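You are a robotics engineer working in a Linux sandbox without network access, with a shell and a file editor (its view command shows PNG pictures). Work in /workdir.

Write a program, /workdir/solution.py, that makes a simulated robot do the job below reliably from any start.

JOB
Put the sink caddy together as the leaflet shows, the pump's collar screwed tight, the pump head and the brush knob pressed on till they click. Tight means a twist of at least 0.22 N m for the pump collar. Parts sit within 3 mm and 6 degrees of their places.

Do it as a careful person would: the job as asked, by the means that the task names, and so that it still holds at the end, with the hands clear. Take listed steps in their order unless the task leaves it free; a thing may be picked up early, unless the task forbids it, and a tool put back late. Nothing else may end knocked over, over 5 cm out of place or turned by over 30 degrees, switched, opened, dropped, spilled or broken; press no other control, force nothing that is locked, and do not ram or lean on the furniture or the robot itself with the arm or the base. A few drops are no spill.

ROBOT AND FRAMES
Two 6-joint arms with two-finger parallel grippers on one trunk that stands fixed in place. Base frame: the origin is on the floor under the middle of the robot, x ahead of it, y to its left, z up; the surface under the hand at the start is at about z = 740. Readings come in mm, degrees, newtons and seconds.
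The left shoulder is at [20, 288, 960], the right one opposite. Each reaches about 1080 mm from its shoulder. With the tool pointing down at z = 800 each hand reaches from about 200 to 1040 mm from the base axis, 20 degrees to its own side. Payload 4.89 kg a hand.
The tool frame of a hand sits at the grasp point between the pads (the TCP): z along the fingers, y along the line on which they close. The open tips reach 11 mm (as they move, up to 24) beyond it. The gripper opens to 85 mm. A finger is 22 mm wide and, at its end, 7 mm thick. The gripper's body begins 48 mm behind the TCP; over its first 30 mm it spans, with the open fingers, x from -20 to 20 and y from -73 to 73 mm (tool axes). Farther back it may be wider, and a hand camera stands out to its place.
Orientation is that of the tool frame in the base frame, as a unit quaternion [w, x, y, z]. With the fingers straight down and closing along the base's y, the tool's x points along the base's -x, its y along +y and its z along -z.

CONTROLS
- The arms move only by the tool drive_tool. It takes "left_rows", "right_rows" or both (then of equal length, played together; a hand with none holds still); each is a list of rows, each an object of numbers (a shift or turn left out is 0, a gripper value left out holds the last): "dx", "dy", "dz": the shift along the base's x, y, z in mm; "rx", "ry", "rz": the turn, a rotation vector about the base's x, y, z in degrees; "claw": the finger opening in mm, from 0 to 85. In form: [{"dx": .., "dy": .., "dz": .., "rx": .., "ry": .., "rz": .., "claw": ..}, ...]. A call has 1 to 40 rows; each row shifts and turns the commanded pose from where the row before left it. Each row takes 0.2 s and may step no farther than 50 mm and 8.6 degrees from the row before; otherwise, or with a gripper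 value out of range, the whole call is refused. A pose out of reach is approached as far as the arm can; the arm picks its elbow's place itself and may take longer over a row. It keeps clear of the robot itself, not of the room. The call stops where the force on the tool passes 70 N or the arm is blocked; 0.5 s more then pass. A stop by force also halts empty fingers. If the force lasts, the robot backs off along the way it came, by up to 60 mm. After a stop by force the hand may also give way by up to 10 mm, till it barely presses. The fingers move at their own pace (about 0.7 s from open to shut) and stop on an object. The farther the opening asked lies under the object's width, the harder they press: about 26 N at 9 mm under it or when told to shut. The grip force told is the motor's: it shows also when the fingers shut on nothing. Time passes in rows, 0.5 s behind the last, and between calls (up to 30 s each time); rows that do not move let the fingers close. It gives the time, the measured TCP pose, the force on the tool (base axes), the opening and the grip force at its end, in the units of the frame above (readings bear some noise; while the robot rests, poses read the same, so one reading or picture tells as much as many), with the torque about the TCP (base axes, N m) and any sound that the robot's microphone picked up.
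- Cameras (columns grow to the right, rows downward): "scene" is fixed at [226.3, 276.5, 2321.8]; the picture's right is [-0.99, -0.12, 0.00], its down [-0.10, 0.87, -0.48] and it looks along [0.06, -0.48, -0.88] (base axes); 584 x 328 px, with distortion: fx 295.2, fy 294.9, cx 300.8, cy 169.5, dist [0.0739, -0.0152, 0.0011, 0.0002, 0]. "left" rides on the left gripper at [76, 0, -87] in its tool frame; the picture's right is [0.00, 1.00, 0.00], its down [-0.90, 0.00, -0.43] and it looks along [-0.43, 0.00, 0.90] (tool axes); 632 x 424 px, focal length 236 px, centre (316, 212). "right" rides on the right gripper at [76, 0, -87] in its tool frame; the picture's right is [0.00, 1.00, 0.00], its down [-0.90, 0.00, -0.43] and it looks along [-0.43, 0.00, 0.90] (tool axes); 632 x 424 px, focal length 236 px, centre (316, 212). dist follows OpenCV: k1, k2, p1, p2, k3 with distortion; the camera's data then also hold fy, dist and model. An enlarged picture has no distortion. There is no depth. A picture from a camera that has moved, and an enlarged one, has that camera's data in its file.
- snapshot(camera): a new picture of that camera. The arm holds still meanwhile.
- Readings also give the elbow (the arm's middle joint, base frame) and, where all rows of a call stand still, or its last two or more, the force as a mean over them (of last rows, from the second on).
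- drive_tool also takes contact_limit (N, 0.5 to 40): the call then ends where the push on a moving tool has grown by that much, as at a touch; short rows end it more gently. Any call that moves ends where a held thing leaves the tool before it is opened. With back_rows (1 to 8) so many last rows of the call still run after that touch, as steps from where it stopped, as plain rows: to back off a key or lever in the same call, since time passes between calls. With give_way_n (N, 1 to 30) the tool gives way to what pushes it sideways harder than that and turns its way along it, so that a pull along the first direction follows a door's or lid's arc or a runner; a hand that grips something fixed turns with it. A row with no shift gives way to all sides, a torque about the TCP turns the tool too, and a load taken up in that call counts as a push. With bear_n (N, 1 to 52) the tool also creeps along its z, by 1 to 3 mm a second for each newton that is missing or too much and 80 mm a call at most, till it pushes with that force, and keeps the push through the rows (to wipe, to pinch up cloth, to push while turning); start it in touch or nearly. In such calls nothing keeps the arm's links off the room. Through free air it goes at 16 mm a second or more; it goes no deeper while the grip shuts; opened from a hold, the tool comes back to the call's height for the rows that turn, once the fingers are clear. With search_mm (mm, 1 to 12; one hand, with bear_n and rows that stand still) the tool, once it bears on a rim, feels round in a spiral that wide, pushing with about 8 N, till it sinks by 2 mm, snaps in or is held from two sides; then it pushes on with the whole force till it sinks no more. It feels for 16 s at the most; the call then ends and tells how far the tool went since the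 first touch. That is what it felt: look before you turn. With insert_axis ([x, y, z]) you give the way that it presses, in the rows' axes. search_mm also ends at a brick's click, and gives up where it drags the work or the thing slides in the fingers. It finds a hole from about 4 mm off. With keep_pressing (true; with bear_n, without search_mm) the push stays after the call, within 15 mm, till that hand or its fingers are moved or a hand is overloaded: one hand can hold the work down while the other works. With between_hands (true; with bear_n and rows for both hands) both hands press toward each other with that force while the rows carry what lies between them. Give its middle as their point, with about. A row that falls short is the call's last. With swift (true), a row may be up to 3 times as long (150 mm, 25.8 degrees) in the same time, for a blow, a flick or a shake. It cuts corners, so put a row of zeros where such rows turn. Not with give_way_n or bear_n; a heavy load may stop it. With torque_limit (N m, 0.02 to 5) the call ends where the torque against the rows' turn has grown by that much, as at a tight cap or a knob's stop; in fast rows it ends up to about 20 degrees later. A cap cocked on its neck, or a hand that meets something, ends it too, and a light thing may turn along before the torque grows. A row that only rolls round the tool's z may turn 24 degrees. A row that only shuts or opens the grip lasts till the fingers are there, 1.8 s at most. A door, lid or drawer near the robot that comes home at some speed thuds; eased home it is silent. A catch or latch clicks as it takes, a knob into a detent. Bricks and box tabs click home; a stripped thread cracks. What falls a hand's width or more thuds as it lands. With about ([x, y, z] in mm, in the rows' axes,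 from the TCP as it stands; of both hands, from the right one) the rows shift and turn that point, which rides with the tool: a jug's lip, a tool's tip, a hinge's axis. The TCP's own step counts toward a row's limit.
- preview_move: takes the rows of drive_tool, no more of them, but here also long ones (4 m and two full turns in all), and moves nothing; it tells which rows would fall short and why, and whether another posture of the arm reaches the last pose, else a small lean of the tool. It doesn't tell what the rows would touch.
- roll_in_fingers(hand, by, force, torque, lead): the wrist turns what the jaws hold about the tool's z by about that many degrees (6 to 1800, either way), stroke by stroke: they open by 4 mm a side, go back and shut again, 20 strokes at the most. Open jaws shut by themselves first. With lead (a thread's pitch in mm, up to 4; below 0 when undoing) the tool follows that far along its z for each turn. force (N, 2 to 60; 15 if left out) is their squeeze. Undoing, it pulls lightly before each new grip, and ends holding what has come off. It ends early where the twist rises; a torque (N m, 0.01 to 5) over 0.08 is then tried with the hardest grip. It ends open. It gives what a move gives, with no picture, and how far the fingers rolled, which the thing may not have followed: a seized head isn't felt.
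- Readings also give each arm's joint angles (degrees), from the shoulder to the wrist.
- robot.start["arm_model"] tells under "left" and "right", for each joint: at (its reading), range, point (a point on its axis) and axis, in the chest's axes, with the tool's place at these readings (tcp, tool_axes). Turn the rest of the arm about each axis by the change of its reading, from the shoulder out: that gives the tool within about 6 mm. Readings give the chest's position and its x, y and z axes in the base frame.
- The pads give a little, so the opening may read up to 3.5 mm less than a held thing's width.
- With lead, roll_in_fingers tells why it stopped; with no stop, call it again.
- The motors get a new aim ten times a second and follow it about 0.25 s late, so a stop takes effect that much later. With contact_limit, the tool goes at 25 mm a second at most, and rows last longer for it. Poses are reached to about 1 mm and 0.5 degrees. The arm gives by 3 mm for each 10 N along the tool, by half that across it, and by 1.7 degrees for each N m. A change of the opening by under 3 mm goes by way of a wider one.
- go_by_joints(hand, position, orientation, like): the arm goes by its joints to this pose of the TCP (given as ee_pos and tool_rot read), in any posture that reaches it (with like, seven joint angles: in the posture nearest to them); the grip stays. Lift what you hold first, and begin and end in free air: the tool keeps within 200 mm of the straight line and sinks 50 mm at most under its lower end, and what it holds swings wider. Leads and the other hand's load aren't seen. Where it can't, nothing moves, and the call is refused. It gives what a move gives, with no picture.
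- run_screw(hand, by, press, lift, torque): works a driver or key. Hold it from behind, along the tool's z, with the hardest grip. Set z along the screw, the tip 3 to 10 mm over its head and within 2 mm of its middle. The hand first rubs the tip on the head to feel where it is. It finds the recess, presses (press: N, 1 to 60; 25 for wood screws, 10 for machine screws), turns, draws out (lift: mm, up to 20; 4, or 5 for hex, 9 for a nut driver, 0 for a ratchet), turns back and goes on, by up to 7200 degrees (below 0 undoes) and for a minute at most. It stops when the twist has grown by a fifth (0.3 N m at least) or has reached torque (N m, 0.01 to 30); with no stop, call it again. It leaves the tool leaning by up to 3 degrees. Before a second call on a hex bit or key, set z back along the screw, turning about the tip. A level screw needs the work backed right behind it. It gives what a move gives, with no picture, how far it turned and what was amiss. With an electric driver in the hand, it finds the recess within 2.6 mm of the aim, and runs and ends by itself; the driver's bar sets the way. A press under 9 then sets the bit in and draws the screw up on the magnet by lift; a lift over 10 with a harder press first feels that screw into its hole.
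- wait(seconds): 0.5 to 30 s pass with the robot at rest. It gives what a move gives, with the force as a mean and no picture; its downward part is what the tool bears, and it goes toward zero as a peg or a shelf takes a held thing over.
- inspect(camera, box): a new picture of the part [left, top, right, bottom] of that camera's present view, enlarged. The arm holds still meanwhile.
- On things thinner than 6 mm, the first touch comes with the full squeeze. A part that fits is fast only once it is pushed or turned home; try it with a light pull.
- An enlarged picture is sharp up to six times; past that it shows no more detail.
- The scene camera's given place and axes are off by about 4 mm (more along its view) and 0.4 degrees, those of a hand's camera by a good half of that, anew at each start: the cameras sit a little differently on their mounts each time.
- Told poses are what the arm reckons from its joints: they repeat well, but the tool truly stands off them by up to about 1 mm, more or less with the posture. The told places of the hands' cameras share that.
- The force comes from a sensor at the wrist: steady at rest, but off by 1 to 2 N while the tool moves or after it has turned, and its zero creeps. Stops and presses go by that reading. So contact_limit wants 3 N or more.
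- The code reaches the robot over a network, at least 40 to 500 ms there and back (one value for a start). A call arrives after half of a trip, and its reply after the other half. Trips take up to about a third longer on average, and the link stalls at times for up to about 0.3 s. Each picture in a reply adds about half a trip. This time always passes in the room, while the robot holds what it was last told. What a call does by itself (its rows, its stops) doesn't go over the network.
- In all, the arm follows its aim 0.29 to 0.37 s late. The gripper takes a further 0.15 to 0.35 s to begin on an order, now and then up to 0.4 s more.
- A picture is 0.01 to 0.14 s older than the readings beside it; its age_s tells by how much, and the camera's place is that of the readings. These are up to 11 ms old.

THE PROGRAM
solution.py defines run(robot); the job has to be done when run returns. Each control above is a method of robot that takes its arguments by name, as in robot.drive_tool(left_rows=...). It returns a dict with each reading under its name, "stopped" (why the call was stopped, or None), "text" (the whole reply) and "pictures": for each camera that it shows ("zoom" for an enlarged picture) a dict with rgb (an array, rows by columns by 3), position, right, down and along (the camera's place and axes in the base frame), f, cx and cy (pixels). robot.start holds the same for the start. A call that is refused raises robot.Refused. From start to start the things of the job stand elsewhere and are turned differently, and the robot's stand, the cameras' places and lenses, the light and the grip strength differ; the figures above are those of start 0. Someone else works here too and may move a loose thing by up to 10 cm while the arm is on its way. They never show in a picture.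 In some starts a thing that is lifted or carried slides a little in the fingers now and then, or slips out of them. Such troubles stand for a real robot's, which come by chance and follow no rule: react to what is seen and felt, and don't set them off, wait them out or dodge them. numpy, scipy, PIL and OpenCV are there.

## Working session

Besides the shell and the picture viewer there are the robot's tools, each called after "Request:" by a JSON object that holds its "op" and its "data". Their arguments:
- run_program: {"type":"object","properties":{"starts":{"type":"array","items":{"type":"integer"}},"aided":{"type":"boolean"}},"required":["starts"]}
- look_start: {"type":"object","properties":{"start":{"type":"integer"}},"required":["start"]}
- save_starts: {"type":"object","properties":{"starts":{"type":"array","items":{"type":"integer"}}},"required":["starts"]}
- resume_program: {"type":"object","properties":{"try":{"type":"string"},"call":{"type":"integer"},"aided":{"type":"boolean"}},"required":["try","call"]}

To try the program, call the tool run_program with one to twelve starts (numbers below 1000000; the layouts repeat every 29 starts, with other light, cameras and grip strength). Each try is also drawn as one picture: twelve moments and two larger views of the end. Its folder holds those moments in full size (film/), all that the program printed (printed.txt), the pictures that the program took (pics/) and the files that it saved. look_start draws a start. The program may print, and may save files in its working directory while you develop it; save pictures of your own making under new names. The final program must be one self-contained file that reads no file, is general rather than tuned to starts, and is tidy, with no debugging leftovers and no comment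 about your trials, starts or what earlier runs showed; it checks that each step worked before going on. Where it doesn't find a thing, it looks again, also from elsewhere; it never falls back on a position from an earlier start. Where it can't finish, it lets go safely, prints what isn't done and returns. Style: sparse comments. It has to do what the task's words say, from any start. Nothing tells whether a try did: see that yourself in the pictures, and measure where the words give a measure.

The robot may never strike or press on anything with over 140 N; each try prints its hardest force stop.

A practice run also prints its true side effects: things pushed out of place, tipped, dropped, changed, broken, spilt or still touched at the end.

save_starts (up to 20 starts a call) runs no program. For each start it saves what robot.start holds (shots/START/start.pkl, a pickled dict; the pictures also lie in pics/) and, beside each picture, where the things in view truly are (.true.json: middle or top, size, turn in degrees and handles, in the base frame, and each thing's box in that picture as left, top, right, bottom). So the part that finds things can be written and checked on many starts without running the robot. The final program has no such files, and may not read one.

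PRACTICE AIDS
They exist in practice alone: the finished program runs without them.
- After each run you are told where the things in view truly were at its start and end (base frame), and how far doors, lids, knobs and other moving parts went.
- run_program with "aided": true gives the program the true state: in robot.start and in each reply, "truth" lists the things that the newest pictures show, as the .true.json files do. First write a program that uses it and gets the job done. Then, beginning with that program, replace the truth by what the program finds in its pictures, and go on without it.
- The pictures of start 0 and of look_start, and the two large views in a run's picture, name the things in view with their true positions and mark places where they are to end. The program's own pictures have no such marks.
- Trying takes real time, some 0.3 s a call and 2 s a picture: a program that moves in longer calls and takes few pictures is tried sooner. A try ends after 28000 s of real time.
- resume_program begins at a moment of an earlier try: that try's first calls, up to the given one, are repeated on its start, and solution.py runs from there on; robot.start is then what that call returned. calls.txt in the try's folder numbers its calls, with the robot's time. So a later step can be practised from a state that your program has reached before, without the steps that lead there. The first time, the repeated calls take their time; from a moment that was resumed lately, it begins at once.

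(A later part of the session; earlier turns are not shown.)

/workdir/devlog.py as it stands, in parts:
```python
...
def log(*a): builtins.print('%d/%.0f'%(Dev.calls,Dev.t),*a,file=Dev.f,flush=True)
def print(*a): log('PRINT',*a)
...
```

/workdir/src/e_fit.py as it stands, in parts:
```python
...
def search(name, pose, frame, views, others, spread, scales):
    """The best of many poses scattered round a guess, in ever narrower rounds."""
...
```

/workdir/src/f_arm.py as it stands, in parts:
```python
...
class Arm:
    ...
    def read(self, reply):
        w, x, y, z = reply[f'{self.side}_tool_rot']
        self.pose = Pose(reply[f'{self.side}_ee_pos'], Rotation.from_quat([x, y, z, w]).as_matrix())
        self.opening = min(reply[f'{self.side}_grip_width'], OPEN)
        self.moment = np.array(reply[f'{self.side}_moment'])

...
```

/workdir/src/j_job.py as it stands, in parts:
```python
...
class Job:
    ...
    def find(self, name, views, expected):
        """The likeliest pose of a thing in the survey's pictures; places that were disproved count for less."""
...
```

Request:
{"op": "run_program", "data": {"starts": [290,291,293,295,297,298,301,312,315,318], "aided": true}}

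```text
start 290: the program ran to its end; ended at 3127 s after 1380 calls; force stops 0; side effects: none; picture: runs/040_start290/film.png
truly, at the start (base frame, mm): sink caddy middle [678.0, -229.0, 756.0], turned -104.0 degrees; drain grid middle [834.0, -408.0, 756.0], turned -70.0 degrees; sponge fin middle [817.0, 22.0, 799.0], turned -81.0 degrees; brush cup middle [875.0, -80.0, 758.0], turned -35.0 degrees; brush head middle [667.0, -421.0, 769.0], turned 61.0 degrees; soap bottle middle [655.0, -28.0, 794.0], turned 29.0 degrees; neck seal middle [953.0, 32.0, 744.0], turned -110.0 degrees; pump barrel middle [884.0, 32.0, 814.0], turned -81.0 degrees; pump spring middle [640.0, 125.0, 757.0], turned -82.0 degrees; pump piston middle [877.0, 175.0, 765.0], turned -44.0 degrees; brush knob middle [923.0, -238.0, 763.0], turned 117.0 degrees; pump collar middle [693.0, 106.0, 754.0], turned -39.0 degrees; pump head middle [784.0, -232.0, 751.0], turned 176.0 degrees; parts rack middle [850.0, 52.0, 770.0], turned -81.0 degrees; cracked seal middle [700.0, 370.0, 745.0], turned -90.0 degrees
truly, at the end (base frame, mm): sink caddy middle [678.0, -228.0, 756.0], turned -104.0 degrees; drain grid middle [661.0, -299.0, 767.0], turned -104.0 degrees; sponge fin middle [762.0, -92.0, 777.0], turned -89.0 degrees; brush cup middle [680.0, -216.0, 769.0], turned -6.0 degrees; brush head middle [680.0, -216.0, 784.0], turned 160.0 degrees; soap bottle middle [698.0, -148.0, 805.0], turned -105.0 degrees; neck seal middle [698.0, -147.0, 863.0], turned -68.0 degrees; pump barrel middle [698.0, -147.0, 819.0], turned -100.0 degrees; pump spring middle [697.0, -147.0, 839.0], turned -36.0 degrees; pump piston middle [697.0, -147.0, 881.0], turned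 -77.0 degrees; brush knob middle [680.0, -216.0, 824.0], turned 86.0 degrees; pump collar middle [698.0, -148.0, 859.0], turned -92.0 degrees; pump head middle [684.0, -144.0, 906.0], turned -104.0 degrees; new seal middle [700.0, 460.0, 745.0], turned -90.0 degrees; cracked seal middle [700.0, 370.0, 745.0], turned -90.0 degrees

start 291: the program ran to its end; ended at 4427 s after 2192 calls; force stops 0; side effects: none; picture: runs/040_start291/film.png
truly, at the start (base frame, mm): sink caddy middle [763.0, -46.0, 756.0], turned -91.0 degrees; drain grid middle [822.0, -281.0, 756.0], turned -56.0 degrees; sponge fin middle [893.0, 118.0, 799.0], turned -84.0 degrees; brush cup middle [692.0, -244.0, 758.0], turned -110.0 degrees; brush head middle [661.0, 7.0, 769.0], turned -82.0 degrees; soap bottle middle [875.0, 31.0, 794.0], turned 158.0 degrees; neck seal middle [902.0, 276.0, 744.0], turned 42.0 degrees; pump barrel middle [960.0, 125.0, 814.0], turned -84.0 degrees; pump spring middle [765.0, 132.0, 757.0], turned -141.0 degrees; pump piston middle [963.0, 29.0, 765.0], turned 131.0 degrees; brush knob middle [911.0, -159.0, 763.0], turned -58.0 degrees; pump collar middle [845.0, 325.0, 754.0], turned -84.0 degrees; pump head middle [771.0, 238.0, 751.0], turned -2.0 degrees; cracked seal middle [700.0, 470.0, 745.0], turned -90.0 degrees; new seal middle [700.0, 560.0, 745.0], turned -90.0 degrees
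truly, at the end (base frame, mm): sink caddy middle [763.0, -46.0, 756.0], turned -91.0 degrees; drain grid middle [761.0, -119.0, 767.0], turned -91.0 degrees; sponge fin middle [853.0, 46.0, 777.0], turned -88.0 degrees; brush cup middle [763.0, -34.0, 769.0], turned 23.0 degrees; brush head middle [762.0, -34.0, 784.0], turned -111.0 degrees; soap bottle middle [765.0, 37.0, 805.0], turned 177.0 degrees; neck seal middle [765.0, 37.0, 863.0], turned 128.0 degrees; pump barrel middle [765.0, 37.0, 819.0], turned -27.0 degrees; pump piston middle [765.0, 37.0, 881.0], turned -147.0 degrees; brush knob middle [762.0, -34.0, 824.0], turned -88.0 degrees; pump collar middle [765.0, 37.0, 859.0], turned -133.0 degrees; pump head middle [751.0, 38.0, 906.0], turned -93.0 degrees; cracked seal middle [700.0, 470.0, 745.0], turned -90.0 degrees

start 293: the program ran to its end; ended at 3667 s after 1728 calls; force stops 0; side effects: none; picture: runs/040_start293/film.png
truly, at the start (base frame, mm): sink caddy middle [742.0, -136.0, 756.0], turned -86.0 degrees; drain grid middle [690.0, -323.0, 756.0], turned 108.0 degrees; sponge fin middle [871.0, 43.0, 799.0], turned -93.0 degrees; brush cup middle [912.0, -229.0, 758.0], turned 149.0 degrees; brush head middle [928.0, -312.0, 769.0], turned -70.0 degrees; soap bottle middle [939.0, -91.0, 794.0], turned -57.0 degrees; neck seal middle [632.0, -40.0, 744.0], turned 3.0 degrees; pump barrel middle [949.0, 105.0, 772.0], turned 52.0 degrees; pump spring middle [791.0, 163.0, 757.0], turned 11.0 degrees; pump piston middle [820.0, 118.0, 765.0], turned -26.0 degrees; brush knob middle [920.0, -394.0, 763.0], turned -1.0 degrees; pump collar middle [672.0, 199.0, 754.0], turned 61.0 degrees; pump head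 middle [771.0, 259.0, 751.0], turned 0.0 degrees; cracked seal middle [700.0, 370.0, 745.0], turned -90.0 degrees; new seal middle [700.0, 460.0, 745.0], turned -90.0 degrees; scrap tray middle [860.0, 400.0, 752.0], turned -90.0 degrees
truly, at the end (base frame, mm): sink caddy middle [742.0, -136.0, 756.0], turned -86.0 degrees; drain grid middle [747.0, -208.0, 767.0], turned 95.0 degrees; sponge fin middle [822.0, -56.0, 777.0], turned -92.0 degrees; brush cup middle [741.0, -124.0, 769.0], turned -134.0 degrees; brush head middle [741.0, -124.0, 784.0], turned 4.0 degrees; soap bottle middle [736.0, -53.0, 805.0], turned -87.0 degrees; neck seal middle [736.0, -53.0, 863.0], turned 140.0 degrees; pump barrel middle [735.0, -53.0, 819.0], turned 109.0 degrees; pump spring middle [736.0, -53.0, 839.0], turned -33.0 degrees; pump piston middle [735.0, -53.0, 881.0], turned -93.0 degrees; brush knob middle [741.0, -124.0, 824.0], turned 60.0 degrees; pump collar middle [736.0, -53.0, 859.0], turned 41.0 degrees; pump head middle [720.0, -54.0, 906.0], turned -86.0 degrees; new seal middle [700.0, 460.0, 745.0], turned -90.0 degrees; cracked seal middle [700.0, 370.0, 745.0], turned -90.0 degrees

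start 295: the program ran to its end; ended at 3626 s after 1504 calls; force stops 0; side effects: none; picture: runs/040_start295/film.png
truly, at the start (base frame, mm): sink caddy middle [828.0, -124.0, 756.0], turned -26.0 degrees; drain grid middle [634.0, -312.0, 756.0], turned -70.0 degrees; sponge fin middle [743.0, 101.0, 799.0], turned -126.0 degrees; brush cup middle [901.0, -290.0, 758.0], turned 85.0 degrees; brush head middle [648.0, -175.0, 769.0], turned -91.0 degrees; soap bottle middle [636.0, 277.0, 794.0], turned 92.0 degrees; neck seal middle [715.0, 277.0, 744.0], turned 121.0 degrees; pump barrel middle [799.0, 61.0, 814.0], turned -126.0 degrees; pump spring middle [705.0, 216.0, 757.0], turned -70.0 degrees; pump piston middle [737.0, 218.0, 765.0], turned 121.0 degrees; brush knob middle [755.0, -256.0, 763.0], turned -57.0 degrees; pump collar middle [733.0, 401.0, 754.0], turned -30.0 degrees; pump head middle [662.0, 4.0, 751.0], turned 98.0 degrees; cracked seal middle [700.0, 470.0, 745.0], turned -90.0 degrees; parts rack middle [789.0, 99.0, 770.0], turned -126.0 degrees; new seal middle [700.0, 560.0, 745.0], turned -90.0 degrees
truly, at the end (base frame, mm): sink caddy middle [828.0, -124.0, 756.0], turned -26.0 degrees; sponge fin middle [825.0, -36.0, 777.0], turned -73.0 degrees; brush cup middle [817.0, -118.0, 769.0], turned -27.0 degrees; brush head middle [817.0, -119.0, 784.0], turned -162.0 degrees; soap bottle middle [753.0, -88.0, 805.0], turned -27.0 degrees; neck seal middle [754.0, -88.0, 863.0], turned 105.0 degrees; pump barrel middle [753.0, -88.0, 819.0], turned -146.0 degrees; pump spring middle [752.0, -88.0, 839.0], turned -124.0 degrees; pump piston middle [753.0, -88.0, 881.0], turned 58.0 degrees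; brush knob middle [817.0, -119.0, 824.0], turned 114.0 degrees; pump collar middle [753.0, -88.0, 859.0], turned 26.0 degrees; pump head middle [747.0, -100.0, 906.0], turned -26.0 degrees; cracked seal middle [700.0, 470.0, 745.0], turned -90.0 degrees

start 297: the program ran to its end; ended at 2452 s after 915 calls; force stops 0; side effects: sc brush on the floor; picture: runs/040_start297/film.png
truly, at the start (base frame, mm): sink caddy middle [746.0, -19.0, 756.0], turned 3.0 degrees; drain grid middle [828.0, -170.0, 756.0], turned -25.0 degrees; sponge fin middle [821.0, 245.0, 799.0], turned -90.0 degrees; brush cup middle [878.0, 152.0, 758.0], turned 111.0 degrees; brush head middle [923.0, -106.0, 769.0], turned 161.0 degrees; soap bottle middle [813.0, 395.0, 794.0], turned -106.0 degrees; neck seal middle [687.0, 310.0, 744.0], turned -6.0 degrees; pump barrel middle [848.0, 283.0, 772.0], turned 77.0 degrees; pump spring middle [736.0, 262.0, 757.0], turned 88.0 degrees; pump piston middle [664.0, 218.0, 765.0], turned 0.0 degrees; brush knob middle [704.0, 165.0, 763.0], turned -179.0 degrees; pump collar middle [622.0, 352.0, 754.0], turned -18.0 degrees; pump head middle [916.0, -28.0, 751.0], turned 167.0 degrees; parts rack middle [860.0, 270.0, 770.0], turned -90.0 degrees; cracked seal middle [700.0, 570.0, 745.0], turned -90.0 degrees; new seal middle [700.0, 660.0, 745.0], turned -90.0 degrees
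truly, at the end (base frame, mm): sink caddy middle [746.0, -19.0, 756.0], turned 3.0 degrees; drain grid middle [828.0, -170.0, 756.0], turned -25.0 degrees; sponge fin middle [821.0, 245.0, 799.0], turned -90.0 degrees; brush cup middle [734.0, -19.0, 769.0], turned -71.0 degrees; brush head middle [1199.0, -552.0, 23.0], turned 157.0 degrees; soap bottle middle [663.0, -23.0, 805.0], turned -88.0 degrees; neck seal middle [663.0, -23.0, 863.0], turned -40.0 degrees; pump barrel middle [663.0, -23.0, 819.0], turned 127.0 degrees; pump spring middle [662.0, -23.0, 839.0], turned 49.0 degrees; pump piston middle [663.0, -23.0, 881.0], turned -37.0 degrees; brush knob middle [704.0, 165.0, 763.0], turned -179.0 degrees; pump collar middle [663.0, -23.0, 859.0], turned -70.0 degrees; pump head middle [663.0, -37.0, 906.0], turned 1.0 degrees
solution.py:567: RuntimeWarning: invalid value encountered in scalar divide
  self.share = self.lengths.sum() / full

start 298: the program ran to its end; ended at 1891 s after 696 calls; force stops 0; side effects: none; picture: runs/040_start298/film.png
truly, at the start (base frame, mm): sink caddy middle [817.0, -85.0, 756.0], turned -10.0 degrees; drain grid middle [723.0, -365.0, 756.0], turned -33.0 degrees; sponge fin middle [805.0, 143.0, 799.0], turned -92.0 degrees; brush cup middle [629.0, -128.0, 758.0], turned -87.0 degrees; brush head middle [746.0, -250.0, 769.0], turned 156.0 degrees; soap bottle middle [750.0, 325.0, 794.0], turned -127.0 degrees; neck seal middle [832.0, 61.0, 744.0], turned 109.0 degrees; pump barrel middle [867.0, 187.0, 772.0], turned 150.0 degrees; pump spring middle [631.0, 27.0, 757.0], turned -83.0 degrees; pump piston middle [910.0, 77.0, 765.0], turned -11.0 degrees; brush knob middle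 [680.0, 31.0, 763.0], turned 73.0 degrees; pump collar middle [629.0, 128.0, 754.0], turned -37.0 degrees; pump head middle [664.0, -255.0, 751.0], turned -104.0 degrees; parts rack middle [844.0, 166.0, 770.0], turned -92.0 degrees; cracked seal middle [700.0, 420.0, 745.0], turned -90.0 degrees; new seal middle [700.0, 510.0, 745.0], turned -90.0 degrees
truly, at the end (base frame, mm): sink caddy middle [817.0, -85.0, 756.0], turned -10.0 degrees; drain grid middle [723.0, -365.0, 756.0], turned -33.0 degrees; sponge fin middle [805.0, 143.0, 799.0], turned -92.0 degrees; brush cup middle [629.0, -128.0, 758.0], turned -87.0 degrees; brush head middle [746.0, -250.0, 769.0], turned 156.0 degrees; soap bottle middle [735.0, -71.0, 805.0], turned -100.0 degrees; neck seal middle [734.0, -71.0, 863.0], turned 109.0 degrees; pump barrel middle [734.0, -70.0, 819.0], turned 28.0 degrees; pump spring middle [734.0, -71.0, 839.0], turned -79.0 degrees; pump piston middle [734.0, -70.0, 881.0], turned -77.0 degrees; brush knob middle [679.0, 31.0, 763.0], turned 74.0 degrees; pump collar middle [748.0, -12.0, 758.0], turned -100.0 degrees; pump head middle [664.0, -255.0, 751.0], turned -104.0 degrees; cracked seal middle [700.0, 420.0, 745.0], turned -90.0 degrees; new seal middle [700.0, 510.0, 745.0], turned -90.0 degrees

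start 301: the program ran to its end; ended at 1471 s after 601 calls; force stops 0; side effects: none; picture: runs/040_start301/film.png
truly, at the start (base frame, mm): sink caddy middle [813.0, -79.0, 756.0], turned -102.0 degrees; drain grid middle [642.0, -184.0, 756.0], turned 85.0 degrees; sponge fin middle [857.0, 94.0, 799.0], turned -90.0 degrees; brush cup middle [797.0, -266.0, 758.0], turned -23.0 degrees; brush head middle [967.0, -177.0, 769.0], turned 174.0 degrees; soap bottle middle [954.0, -67.0, 794.0], turned -30.0 degrees; neck seal middle [676.0, 128.0, 744.0], turned -4.0 degrees; pump barrel middle [925.0, 94.0, 814.0], turned -90.0 degrees; pump spring middle [815.0, 186.0, 757.0], turned -118.0 degrees; pump piston middle [637.0, 122.0, 746.0], turned 99.0 degrees; brush knob middle [660.0, -29.0, 763.0], turned -138.0 degrees; pump collar middle [631.0, 187.0, 754.0], turned -130.0 degrees; pump head middle [703.0, 78.0, 751.0], turned -90.0 degrees; cracked seal middle [700.0, 420.0, 745.0], turned -90.0 degrees
truly, at the end (base frame, mm): sink caddy middle [813.0, -79.0, 756.0], turned -102.0 degrees; drain grid middle [642.0, -184.0, 756.0], turned 85.0 degrees; sponge fin middle [857.0, 99.0, 799.0], turned -90.0 degrees; brush cup middle [797.0, -266.0, 758.0], turned -23.0 degrees; brush head middle [968.0, -180.0, 769.0], turned 176.0 degrees; soap bottle middle [831.0, 2.0, 805.0], turned -12.0 degrees; neck seal middle [830.0, 2.0, 863.0], turned -48.0 degrees; pump barrel middle [876.0, 61.0, 785.0], turned -62.0 degrees; pump spring middle [815.0, 186.0, 757.0], turned -118.0 degrees; pump piston middle [637.0, 122.0, 746.0], turned 99.0 degrees; brush knob middle [660.0, -29.0, 763.0], turned -138.0 degrees; pump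 collar middle [631.0, 187.0, 754.0], turned -130.0 degrees; pump head middle [703.0, 78.0, 751.0], turned -90.0 degrees; cracked seal middle [700.0, 420.0, 745.0], turned -90.0 degrees; new seal middle [700.0, 510.0, 745.0], turned -90.0 degrees

start 312: the program ran to its end; ended at 1783 s after 768 calls; force stops 0; side effects: sc collar on the floor; picture: runs/040_start312/film.png
truly, at the start (base frame, mm): sink caddy middle [743.0, 67.0, 756.0], turned -141.0 degrees; drain grid middle [537.0, 27.0, 756.0], turned 120.0 degrees; sponge fin middle [931.0, 164.0, 799.0], turned -138.0 degrees; brush cup middle [708.0, -226.0, 758.0], turned 145.0 degrees; brush head middle [640.0, -93.0, 769.0], turned -139.0 degrees; soap bottle middle [943.0, 372.0, 794.0], turned -7.0 degrees; neck seal middle [853.0, -40.0, 744.0], turned -4.0 degrees; pump barrel middle [977.0, 113.0, 814.0], turned -138.0 degrees; pump spring middle [966.0, 314.0, 757.0], turned -134.0 degrees; pump piston middle [712.0, 261.0, 765.0], turned 94.0 degrees; brush knob middle [604.0, 152.0, 763.0], turned 114.0 degrees; pump collar middle [715.0, 174.0, 754.0], turned 132.0 degrees; pump head middle [931.0, 8.0, 751.0], turned -1.0 degrees; leaflet middle [974.0, -212.0, 873.0], turned -130.0 degrees
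truly, at the end (base frame, mm): sink caddy middle [743.0, 67.0, 756.0], turned -141.0 degrees; drain grid middle [537.0, 27.0, 756.0], turned 120.0 degrees; sponge fin middle [931.0, 164.0, 799.0], turned -138.0 degrees; brush cup middle [708.0, -226.0, 758.0], turned 145.0 degrees; brush head middle [640.0, -93.0, 769.0], turned -139.0 degrees; soap bottle middle [808.0, 119.0, 805.0], turned -51.0 degrees; neck seal middle [808.0, 119.0, 863.0], turned 47.0 degrees; pump barrel middle [808.0, 119.0, 819.0], turned -139.0 degrees; pump spring middle [809.0, 119.0, 839.0], turned -104.0 degrees; pump piston middle [809.0, 119.0, 881.0], turned 179.0 degrees; brush knob middle [604.0, 152.0, 763.0], turned 114.0 degrees; pump collar middle [731.0, 213.0, 14.0], turned 128.0 degrees; pump head middle [931.0, 8.0, 751.0], turned -1.0 degrees

start 315: the program ran to its end; ended at 1034 s after 426 calls; force stops 0; side effects: sc bottle on the floor; picture: runs/040_start315/film.png
truly, at the start (base frame, mm): sink caddy middle [760.0, -70.0, 756.0], turned -93.0 degrees; drain grid middle [634.0, -53.0, 756.0], turned 176.0 degrees; sponge fin middle [742.0, 171.0, 799.0], turned -106.0 degrees; brush cup middle [912.0, -308.0, 758.0], turned -112.0 degrees; brush head middle [856.0, -40.0, 769.0], turned 152.0 degrees; soap bottle middle [658.0, 315.0, 794.0], turned -112.0 degrees; neck seal middle [894.0, 44.0, 744.0], turned 119.0 degrees; pump barrel middle [792.0, 196.0, 772.0], turned 179.0 degrees; pump spring middle [876.0, -99.0, 757.0], turned 63.0 degrees; pump piston middle [675.0, 61.0, 765.0], turned 81.0 degrees; brush knob middle [909.0, -196.0, 763.0], turned -67.0 degrees; pump collar middle [822.0, 296.0, 754.0], turned 58.0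 degrees; pump head middle [648.0, 179.0, 751.0], turned 78.0 degrees; parts rack middle [785.0, 184.0, 770.0], turned -106.0 degrees; cracked seal middle [700.0, 470.0, 745.0], turned -90.0 degrees; new seal middle [700.0, 560.0, 745.0], turned -90.0 degrees
truly, at the end (base frame, mm): sink caddy middle [760.0, -70.0, 756.0], turned -93.0 degrees; drain grid middle [634.0, -53.0, 756.0], turned 176.0 degrees; sponge fin middle [744.0, 170.0, 799.0], turned -106.0 degrees; brush cup middle [912.0, -308.0, 758.0], turned -112.0 degrees; brush head middle [856.0, -40.0, 769.0], turned 152.0 degrees; soap bottle middle [563.0, 135.0, 26.0], turned -8.0 degrees; neck seal middle [894.0, 44.0, 744.0], turned 119.0 degrees; pump barrel middle [792.0, 196.0, 772.0], turned 179.0 degrees; pump spring middle [876.0, -99.0, 757.0], turned 63.0 degrees; pump piston middle [675.0, 61.0, 765.0], turned 81.0 degrees; brush knob middle [909.0, -196.0, 763.0], turned -67.0 degrees; pump collar middle [822.0, 296.0, 754.0], turned 58.0 degrees; pump head middle [648.0, 179.0, 751.0], turned 78.0 degrees; cracked seal middle [700.0, 470.0, 745.0], turned -90.0 degrees

start 318: the program ran to its end; ended at 2265 s after 848 calls; force stops 0; side effects: none; picture: runs/040_start318/film.png
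truly, at the start (base frame, mm): sink caddy middle [710.0, 72.0, 756.0], turned -130.0 degrees; drain grid middle [535.0, -73.0, 756.0], turned 5.0 degrees; sponge fin middle [873.0, 214.0, 799.0], turned -144.0 degrees; brush cup middle [629.0, -189.0, 758.0], turned -131.0 degrees; brush head middle [762.0, -63.0, 769.0], turned 0.0 degrees; soap bottle middle [1010.0, 275.0, 794.0], turned -93.0 degrees; neck seal middle [590.0, 77.0, 744.0], turned -9.0 degrees; pump barrel middle [914.0, 160.0, 814.0], turned -144.0 degrees; pump spring middle [854.0, 82.0, 757.0], turned 73.0 degrees; brush knob middle [824.0, -14.0, 763.0], turned -157.0 degrees; pump collar middle [902.0, 405.0, 754.0], turned -122.0 degrees; pump head middle [815.0, 271.0, 751.0], turned -103.0 degrees; leaflet middle [1005.0, -133.0, 873.0], turned -125.0 degrees; parts rack middle [916.0, 199.0, 770.0], turned -144.0 degrees
truly, at the end (base frame, mm): sink caddy middle [710.0, 72.0, 756.0], turned -130.0 degrees; drain grid middle [535.0, -73.0, 756.0], turned 5.0 degrees; sponge fin middle [873.0, 214.0, 799.0], turned -144.0 degrees; brush cup middle [629.0, -189.0, 758.0], turned -131.0 degrees; brush head middle [762.0, -63.0, 769.0], turned 0.0 degrees; soap bottle middle [764.0, 135.0, 805.0], turned -132.0 degrees; neck seal middle [763.0, 135.0, 863.0], turned -9.0 degrees; pump barrel middle [763.0, 135.0, 819.0], turned 146.0 degrees; pump piston middle [764.0, 135.0, 881.0], turned 132.0 degrees; brush knob middle [824.0, -14.0, 763.0], turned -157.0 degrees; pump collar middle [764.0, 135.0, 859.0], turned 123.0 degrees; pump head middle [824.0, 197.0, 751.0], turned -112.0 degrees
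```

```bash
cd /workdir; cat > st.sh <<'E'
#!/bin/sh
for d in runs/$1*; do echo "--- ${d##*start} $(grep END $d/log.txt | cut -c1-50)"; python - $d <<'P'
import sys,re
L=open(sys.argv[1]+'/log.txt').read().split('\n'); out=[]; cur=None
for l in L:
    l=re.sub(' +',' ',l); w=l.split()
    if len(w)<2: continue
    if w[1]=='STAGED': cur=w[2]; out.append('\n %s %s h%s:'%(w[0].split('/')[0],cur,re.search(r'([-\d.]+) ?\]',l)[1].split('.')[0]))
    elif w[1]=='find' and w[2]==cur: out.append('find(%s)'%(' '.join(re.findall(r'tilt (\d+)',l)+(['WRONG'] if 'err' in l and max(abs(float(x)) for x in re.search(r'err\S* \[(.*?)\]',l)[1].split())>12 else [])) or 'None'))
    elif w[1]=='pick' and cur and w[2]==cur: out.append(w[6]+'t'+w[5])
    elif w[1]=='PRINT' and 'staged' not in l: out.append('<'+' '.join(w[2:]).replace('the ','').replace(str(cur)+': ','').replace(str(cur)+' ','')[:34]+'>')
    elif w[1]=='check' and w[2]==cur: out.append(w[3]); cur=None if w[3]=='OK' else cur
print(*out)
P
done | grep -v '^$'
E
chmod +x st.sh; ./st.sh 040
```

```text
--- 290 1380/3127 END real 3330 cpu 416 MB 290 views 607
 60 bottle h60: find(64) w52t34 OK 
 206 spring h122: find(90) w11t48 w11t0 OK 
 323 piston h55: find(0) w9t0 OK 
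 412 collar h93: find(0) w36t0 OK 
 554 head h189: find(0) w26t0 OK 
 673 brush h64: find(89) w45t31 w45t15 OK 
 784 knob h109: find(95) w36t30 w36t47 OK 
 902 grid h60: find(0) w16t0 BAD OK 
 991 fin h104: find(0 WRONG) <is not where it was> find(0 WRONG) <is not where it was> find(0 WRONG) <is not where it was> find(0 WRONG) <is not where it was> find(0 WRONG) <is not where it was> find(0 WRONG) <is not where it was> find(0 WRONG) <is not where it was> find(0 WRONG) <is not where it was> <not done: fin>
--- 291 2192/4427 END real 4578 cpu 735 MB 330 views 843
 60 bottle h58: find(90 WRONG) w52t29 <does not go in> w52t29 <does not go in> w52t29 <does not go in> w52t30 <does not go in> w52t44 <slipped> find(90) w52t14 w52t46 OK 
 755 seal h60: find(0) w28t0 <slipped> find(0) w28t15 OK 
 904 barrel h121: find(85) w28t25 OK 
 1023 piston h89: find(93) w9t27 w9t48 OK 
 1137 collar h75: find(0) w36t0 OK 
 1299 head h82: find(180) w26t45 w53t45 OK 
 1412 cup h69: find(0) w56t45 w56t43 <slipped> find(0) w56t15 OK 
 1575 brush h79: find(0) OK 
 1633 knob h111: find(95) w36t33 OK 
 1729 grid h54: find(0) w16t0 OK 
 1820 fin h103: find(0 WRONG) <is not where it was> find(0 WRONG) <is not where it was> find(0 WRONG) <is not where it was> find(0 WRONG) <is not where it was> find(0 WRONG) <is not where it was> find(0 WRONG) <is not where it was> find(0 WRONG) <is not where it was> find(0 WRONG) <is not where it was> <not done: fin>
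--- 293 1728/3667 END real 4187 cpu 499 MB 295 views 637
 61 bottle h68: find(90) w52t0 w52t45 OK <seal: seal slipped> <barrel: barrel slipped> 
 410 piston h100: find(93) w9t12 w9t3 <fingers missed piston> w9t49 OK 
 570 collar h85: find(90) w36t30 OK 
 991 head h101: find(0) w26t0 BAD BAD w26t4 OK 
 1134 brush h50: find(0) w45t0 OK 
 1252 grid h59: find(0) w16t0 OK 
 1337 fin h115: find(0 WRONG) <is not where it was> find(0) <is not where it was> find(0 WRONG) <is not where it was> find(0 WRONG) <is not where it was> find(0 WRONG) <is not where it was> find(0 WRONG) <is not where it was> find(0 WRONG) <is not where it was> find(0) <is not where it was> <not done: fin>
--- 295 1504/3626 END real 3785 cpu 385 MB 292 views 590
 60 bottle h60: find(90) w52t45 OK 
 227 piston h123: find(0) w9t0 OK 
 317 collar h94: find(0) w36t0 OK 
 462 head h187: find(180) w26t45 w53t46 OK 
 580 cup h67: find(0) w56t0 OK 
 689 knob h105: find(78) w36t43 <does not go in> w36t44 <does not go in> w36t33 OK 
 1050 grid h39: find(0) w16t0 OK 
 1133 fin h104: find(0 WRONG) <is not where it was> find(0 WRONG) <is not where it was> find(0 WRONG) <is not where it was> find(0 WRONG) <is not where it was> find(0 WRONG) <is not where it was> find(0 WRONG) <is not where it was> find(0 WRONG) <is not where it was> find(0 WRONG) <is not where it was> <not done: fin>
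--- 297 915/2452 END real 2883 cpu 488 MB 305 views 379
 216 collar h74: find(0) w36t0 OK 
 355 head h84: find(90) w53t12 w53t44 OK 
 469 cup h59: find(0) w56t15 OK 
 557 brush h74: find(89 WRONG) <is not where it was> find(89 WRONG) <is not where it was> find(89 WRONG) <is not where it was> find(89 WRONG) <is not where it was> find(89 WRONG) <is not where it was> find(89 WRONG) <is not where it was> find(89 WRONG) <is not where it was> find(89 WRONG) <is not where it was> <not done: brush, knob, grid, fin>
--- 298 696/1891 END real 2233 cpu 443 MB 309 views 321
 184 piston h143: find(93) w9t33 OK 
 270 collar h164: find(90) <no way to grasp collar> find(90) <is not where it was> find(90) w36t34 <fingers missed collar> w36t15 <fingers missed collar> find(90 WRONG) w36t15 <fingers missed collar> find(90) w36t30 <fingers missed collar> find(90) w36t24 <has moved> w36t38 <fingers missed collar> <not done: collar, head, cup, brush>
--- 301 601/1471 END real 1743 cpu 380 MB 257 views 305
 61 bottle h59: find(90) w52t0 w52t45 OK 
 204 barrel h148: find(33 WRONG) <is not where it was> find(33 WRONG) <is not where it was> find(33 WRONG) <no way to grasp barrel> find(33 WRONG) w28t46 <has moved> find(33 WRONG) <is not where it was> find(33 WRONG) <is not where it was> find(33 WRONG) <is not where it was> find(33 WRONG) <is not where it was> <not done: barrel, spring, piston, >
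--- 312 768/1783 END real 2230 cpu 501 MB 305 views 358
 91 seal h131: find(180) w28t15 OK 
 203 spring h71: find(90) w11t2 w11t60 OK 
 319 piston h84: find(93) w9t48 OK 
 406 collar h184: find(0 WRONG) <is not where it was> find(0 WRONG) <is not where it was> find(0 WRONG) <is not where it was> find(0 WRONG) <is not where it was> find(0 WRONG) <is not where it was> find(0 WRONG) <is not where it was> find(0 WRONG) <is not where it was> find(0 WRONG) <is not where it was> <not done: collar, head, cup, brush>
--- 315 426/1034 END real 1072 cpu 155 MB 261 views 230
 59 bottle h125: find(90 WRONG) <is not where it was> find(90 WRONG) <is not where it was> find(90 WRONG) <is not where it was> find(90 WRONG) <is not where it was> find(90 WRONG) <is not where it was> find(90 WRONG) <is not where it was> find(90 WRONG) <is not where it was> find(90 WRONG) <is not where it was> <not done: bottle, seal, barrel, sp>
--- 318 848/2265 END real 3058 cpu 785 MB 348 views 368
 114 barrel h122: find(98) w28t38 OK 
 250 piston h76: find(93) w9t12 w9t48 OK 
 358 collar h95: find(0) w36t0 OK 
 499 head h132: find(0) <no way to grasp head> find(0 WRONG) <no way to grasp head> find(0) <is not where it was> find(0) <no way to grasp head> find(0) <is not where it was> find(0 WRONG) <no way to grasp head> find(0 WRONG) <no way to grasp head> find(0) <is not where it was> <not done: head, cup, brush, knob, >
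```

```bash
cd /workdir && cat sv.py lg.sh; ./lg.sh runs/040_start298 "STAGED collar" 60 | grep -v survey | cut -c1-140
```

```text
# sv.py run name id id ... : views with the fits (magenta) that used them
from dev import *
d=glob.glob('runs/'+sys.argv[1]+'*')[0]; ids=[int(a) for a in sys.argv[2:]]
F=[]; f=open(d+'/fits.pkl','rb')
while True:
    try: F.append(pickle.load(f))
    except Exception: break
V=load_views(d,lambda r:r['id'] in ids); ims=[]
for v in V:
    poses={n:Pose(*p) for k,n,vs,q,p in F if v.id in vs}
    ims.append(overlay(v,poses,text=' '.join('%s%.2f'%(n[:3],q) for k,n,vs,q,p in F if v.id in vs)))
W=int(os.environ.get('W',3)); S=float(os.environ.get('S',0.75))
ims=[cv2.resize(i,(int(632*S),int(424*S)),interpolation=cv2.INTER_AREA) for i in ims]
ims+= [0*ims[0]]*(-len(ims)%W)
cv2.imwrite('o.png',np.vstack([np.hstack(ims[k:k+W]) for k in range(0,len(ims),W)]))
#!/bin/sh
# lg.sh dir [from-pattern] [count]
grep -v " find " $1/log.txt | sed 's/  */ /g; s/\[ /[/g; s/ \]/]/g; s/ tilt 0$//; s/ tilt 0 / /' | cut -c1-${W:-130} | sed -n "/${2:-.}/,\$p" | head -${3:-60}
270/708 STAGED collar [707.4 -21.5 164.1] t0 y-48 0.0
270/708 PRINT collar: staged
308/785 track collar v119,123,106,121 q0.18 [726.3 -73.3 111.7] t0 y-10 err [-0.7 -67.3 108.2] tilt 90
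308/785 == collar
314/833 track collar v125,126 q0.30 [731.1 1.2 18.2] t86 y-107 err [0.4 -6.7 1.3] tilt 90
316/839 track collar v126,127 q0.53 [720.7 -40.6 18.7] t91 y49 err [-5.1 -20.1 0.5] tilt 90
316/839 PRINT collar: no way to grasp the collar
355/915 track collar v143,149,130,145 q0.18 [737. -80.1 111.4] t0 y-10 err [10. -74.1 107.9] tilt 90
355/915 == collar
361/966 track barrel v152,153 q0.89 [733.5 -71.1 27.] t0 y-30 err [-0.5 -1.1 0.]
365/975 track collar v154,155 q0.29 [724.2 -30.3 28.5] t101 y-97 err [-0.5 -10.2 7.7] tilt 90
367/979 track collar v155,156 q0.33 [723.1 -28.7 33.5] t109 y-96 err [-2.2 -9.1 10.7] tilt 90
367/979 PRINT collar: the collar is not where it was
406/1055 track collar v173,161,176,171 q0.25 [739.2 -74.7 112.5] t0 y-10 err [12.2 -68.7 109.] tilt 90
406/1055 == collar
412/1106 track barrel v181,182 q0.90 [733.5 -71.2 26.8] t0 y-30 err [-0.5 -1.2 -0.2]
416/1115 track collar v183,184 q0.41 [726.2 -28.1 19.8] t91 y-171 err [1.6 -7.8 1.5] tilt 90
416/1115 pick collar left tilt 34 w36 open58 cost 2.6
419/1125 seen collar v185 q0.39 [0. -0.2 -0.]
423/1136 PRINT collar: the fingers missed the collar
461/1213 == collar
467/1238 track barrel v207,208 q0.85 [733.7 -71. 26.8] t0 y-30 err [-0.3 -1. -0.2]
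471/1246 track collar v209,210 q0.46 [733. -7.8 17.2] t70 y70 err [-1.6 -13.9 4.1] tilt 90
471/1246 pick collar left tilt 15 w36 open58 cost 3.2
474/1262 seen collar v211 q0.32 [-0.9 2.3 -0.]
478/1274 PRINT collar: the fingers missed the collar
519/1353 track collar v227,214,233,229 q0.19 [737.2 -80. 111.4] t0 y-10 err [3.2 -74. 107.9] tilt 90
519/1353 == collar
523/1396 track barrel v236,237 q0.84 [733.8 -70.5 27.3] t0 y-30 err [-0.2 -0.5 0.3]
527/1405 track collar v238,239 q0.44 [737.4 -6.8 15.9] t60 y-93 err [1.3 -13.2 5.1] tilt 90
527/1405 pick collar right tilt 15 w36 open58 cost 1.4
530/1424 seen collar v240 q0.35 [1.2 2.4 -0.]
534/1436 PRINT collar: the fingers missed the collar
575/1516 track collar v257,245,248,243 q0.16 [734.5 -65.4 110.2] t0 y-10 err [-3.5 -60.4 105.7] tilt 90
575/1516 == collar
579/1560 track barrel v265,266 q0.83 [733.3 -71.2 27.] t0 y-30 err [-0.7 -1.2 0.]
583/1568 track collar v267,268 q0.41 [737.5 -29.9 18.7] t90 y179 err [1.8 -10.6 -0.3] tilt 90
583/1568 pick collar left tilt 30 w36 open50 cost 1.7
586/1578 seen collar v269 q0.49 [0.2 -0.2 -0.]
589/1588 PRINT collar: the fingers missed the collar
627/1665 track collar v285,272,289,287 q0.17 [726.9 -72.8 110.7] t0 y-10 err [-16.1 -65.8 106.2] tilt 90
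627/1665 == collar
633/1715 track collar v291,292 q0.41 [747. -5.6 18.] t81 y-107 err [1.7 -12.7 1.4] tilt 90
633/1715 pick collar left tilt 24 w36 open58 cost 1.5
636/1736 seen collar v293 q0.33 [-2.7 -1.9 0.]
636/1736 PRINT collar: the collar has moved
677/1814 == collar
683/1851 track collar v318,319 q0.46 [743.5 -34.6 21.9] t98 y71 err [2.8 -13.5 0.9] tilt 90
683/1851 pick collar left tilt 38 w36 open58 cost 2.6
686/1860 seen collar v320 q0.44 [0.4 1.4 -0.]
690/1871 PRINT collar: the fingers missed the collar
696/1891 PRINT not done: collar, head, cup, brush, knob, grid, fin
```

```bash
cd /workdir && OMP_NUM_THREADS=1 S=0.7 python sv.py 040_start298 125 126 127 183 184 185 267 268 269
```

```text
(no output)
```

View /workdir/o.png

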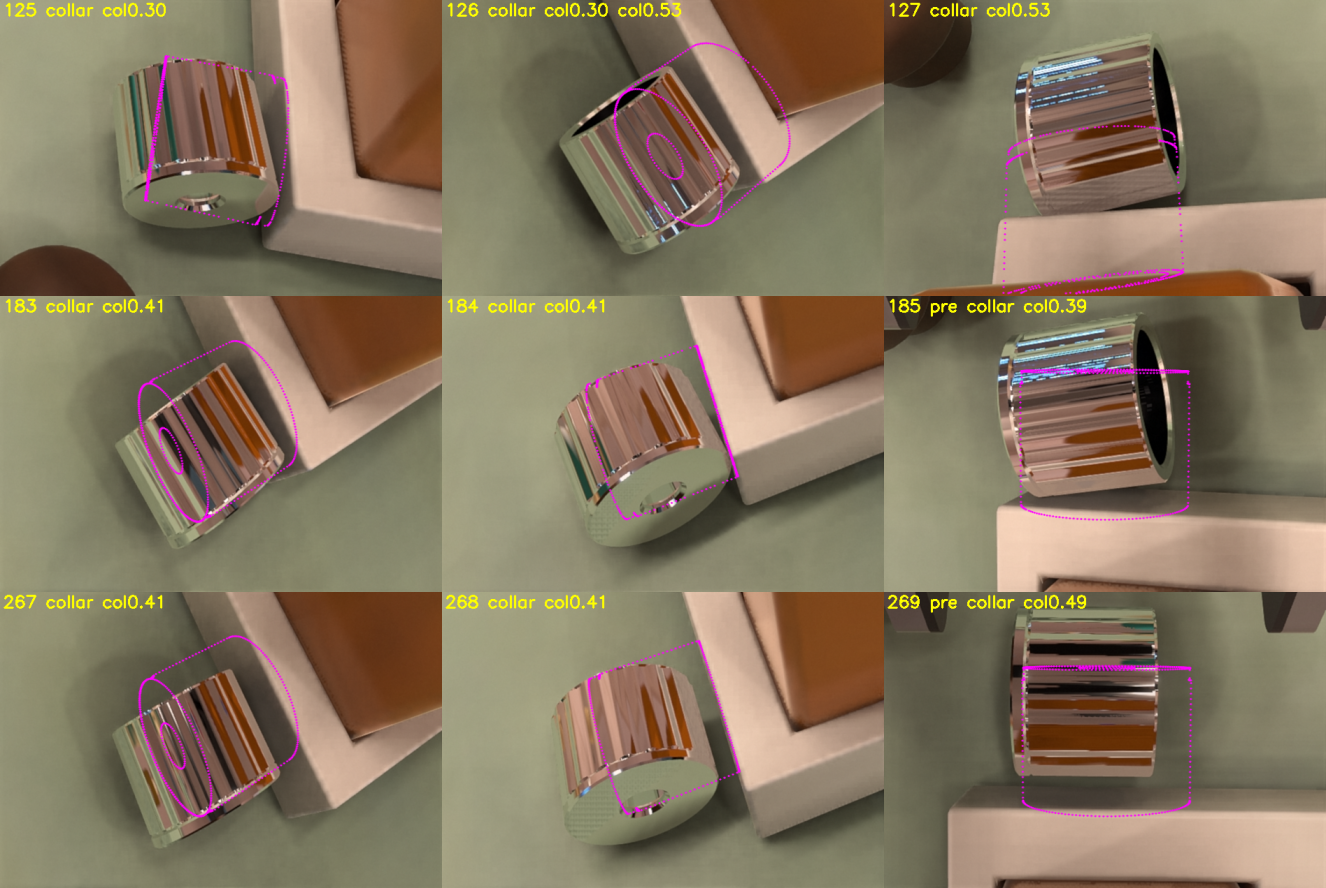

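```bash
cd /workdir && ./lg.sh runs/040_start301 "STAGED barrel" 70 | grep -E "track barrel v[0-9]+,[0-9]+ |PRINT|pick" | cut -c1-120 | head -14;  ./lg.sh runs/040_start318 "STAGED head" 70 | grep -E "track head v[0-9]+,[0-9]+ |PRINT|pick" | cut -c1-120 | head -12; ./lg.sh runs/040_start291 "STAGED bottle" 16 | cut -c1-125
```

```text
204/447 PRINT barrel: staged
242/512 track barrel v89,102 q0.13 [833.2 24.3 40.8] t0 y-102 err [-42.8 -36.7 47.8] tilt 33
251/562 track barrel v108,109 q0.25 [1038.6 -149.1 19.9] t71 y-113 err [146.5 -256.5 -8.1] tilt 33
253/570 track barrel v109,110 q0.32 [1043.4 -142.5 8.3] t78 y-108 err [156.2 -253.2 -26.3] tilt 33
253/570 PRINT barrel: the barrel is not where it was
292/636 track barrel v116,127 q0.06 [828.8 2.8 27.1] t0 y-102 err [-47.2 -58.2 34.1] tilt 33
300/686 track barrel v137,138 q0.00 [919.4 96.7 19.4] t0 y-90 err [43.4 35.7 26.4] tilt 33
302/690 track barrel v138,139 q0.03 [917.7 96.2 25.2] t0 y-90 err [41.7 35.2 32.2] tilt 33
302/690 PRINT barrel: the barrel is not where it was
347/808 track barrel v164,165 q0.28 [1017.5 0.8 75.] t109 y-111 err [156.5 -13.4 12.9] tilt 33
349/817 track barrel v165,166 q0.37 [1032.5 -5.9 62.8] t98 y-49 err [164.7 -16.1 10.1] tilt 33
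349/817 PRINT barrel: no way to grasp the barrel
385/881 track barrel v171,184 q0.26 [824.2 -17. 59.5] t31 y-101 err [-42.6 -53. 59.1] tilt 33
394/932 track barrel v190,191 q0.18 [1043.4 -135.6 25.3] t79 y-124 err [148.6 -244.2 -10.1] tilt 33
499/1270 PRINT head: staged
543/1366 track head v196,197 q0.63 [836.2 192. 0.] t0 y-112 err [-0.4 -0. 0.] dyaw 0
543/1366 PRINT head: no way to grasp the head
584/1482 track head v219,220 q0.52 [836. 192. 22.] t180 y-71 err [24.8 -0.6 0.] dyaw 41
584/1482 PRINT head: no way to grasp the head
626/1622 track head v243,244 q0.28 [843. 199.4 12.9] t85 y-58 err [1.7 0.5 0.2] dyaw 54
628/1626 track head v244,245 q0.28 [841.3 201.4 14.2] t93 y-13 err [0.4 1.3 -0.3] dyaw 99
628/1626 PRINT head: the head is not where it was
670/1746 track head v268,269 q0.65 [836.1 192. 0.4] t0 y-112 err [-0.5 -0. 0.4] dyaw 0
670/1746 PRINT head: no way to grasp the head
711/1862 track head v291,292 q0.32 [832.8 182.1 13.] t88 y170 err [0.1 0. -0.4] dyaw -78
713/1866 track head v292,293 q0.32 [833.9 183.1 13.5] t91 y157 err [0.4 0.4 -0.6] dyaw -91
60/117 STAGED bottle [814. 34.7 58.9] t0 y-11 0.0
60/117 PRINT bottle: staged
101/179 survey 24 [0.94, 0.93]
101/179 track bottle v33,35,46,50 q0.00 [762.6 36.1 9.8] t0 y-93 err [-159.4 9.1 37.8] tilt 90 dyaw 10
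101/179 == bottle
107/226 track caddy v53,54 q0.92 [762.4 -46. 0.] t0 y-91 err [-0.6 -0. -0.3]
111/233 track bottle v55,56 q0.48 [954.5 18.5 26.] t89 y154 err [-20. 4. 0.5] tilt 90 dyaw -13
111/233 pick bottle left tilt 29 w52 open65 cost 2.8
114/238 seen bottle v57 q0.40 [0.8 0. -0.]
120/251 held bottle v58 q0.49 d [0.7 0.2 0.5] r [-0.1 0.1 -0.1] err [-20.1 4.1 0.6] tilt 90 dyaw -28
122/256 held bottle v59 q0.49 d [0. -0. 0.3] r [0.1 0. 0.] err [0.1 -0.1 19.9] tilt 180 dyaw -0
122/256 seen caddy v59 q0.90 [0.5 -0.3 0.]
124/260 feel 4 True left [0.1 0.2 21.7] F [0.3 -0.5 0.5] foot 31.2
126/261 held bottle v60 q0.49 d [-0.1 -0.2 -0.] r [0.1 -0. 0.1] err [-0.1 0.2 19.7] tilt 180 dyaw -0
128/265 feel 8.5 True left [0.2 0.3 21.4] F [0. -0.5 1.] foot 31.0
132/270 feel 8.5 True left [-0.3 0.5 22.4] F [0.4 -0.1 1.2] foot 32.0
```

```bash
cd /workdir && export OMP_NUM_THREADS=1; S=0.7 python sv.py 040_start318 196 197 219; cp o.png o1.png; S=0.7 python sv.py 040_start291 55 56 59; cp o.png o2.png; S=0.7 python sv.py 040_start301 137 138 139; python -c "
import cv2,numpy as np; cv2.imwrite('o.png',np.vstack([cv2.imread(f) for f in ('o1.png','o2.png','o.png')]))"
```

```text
(no output)
```

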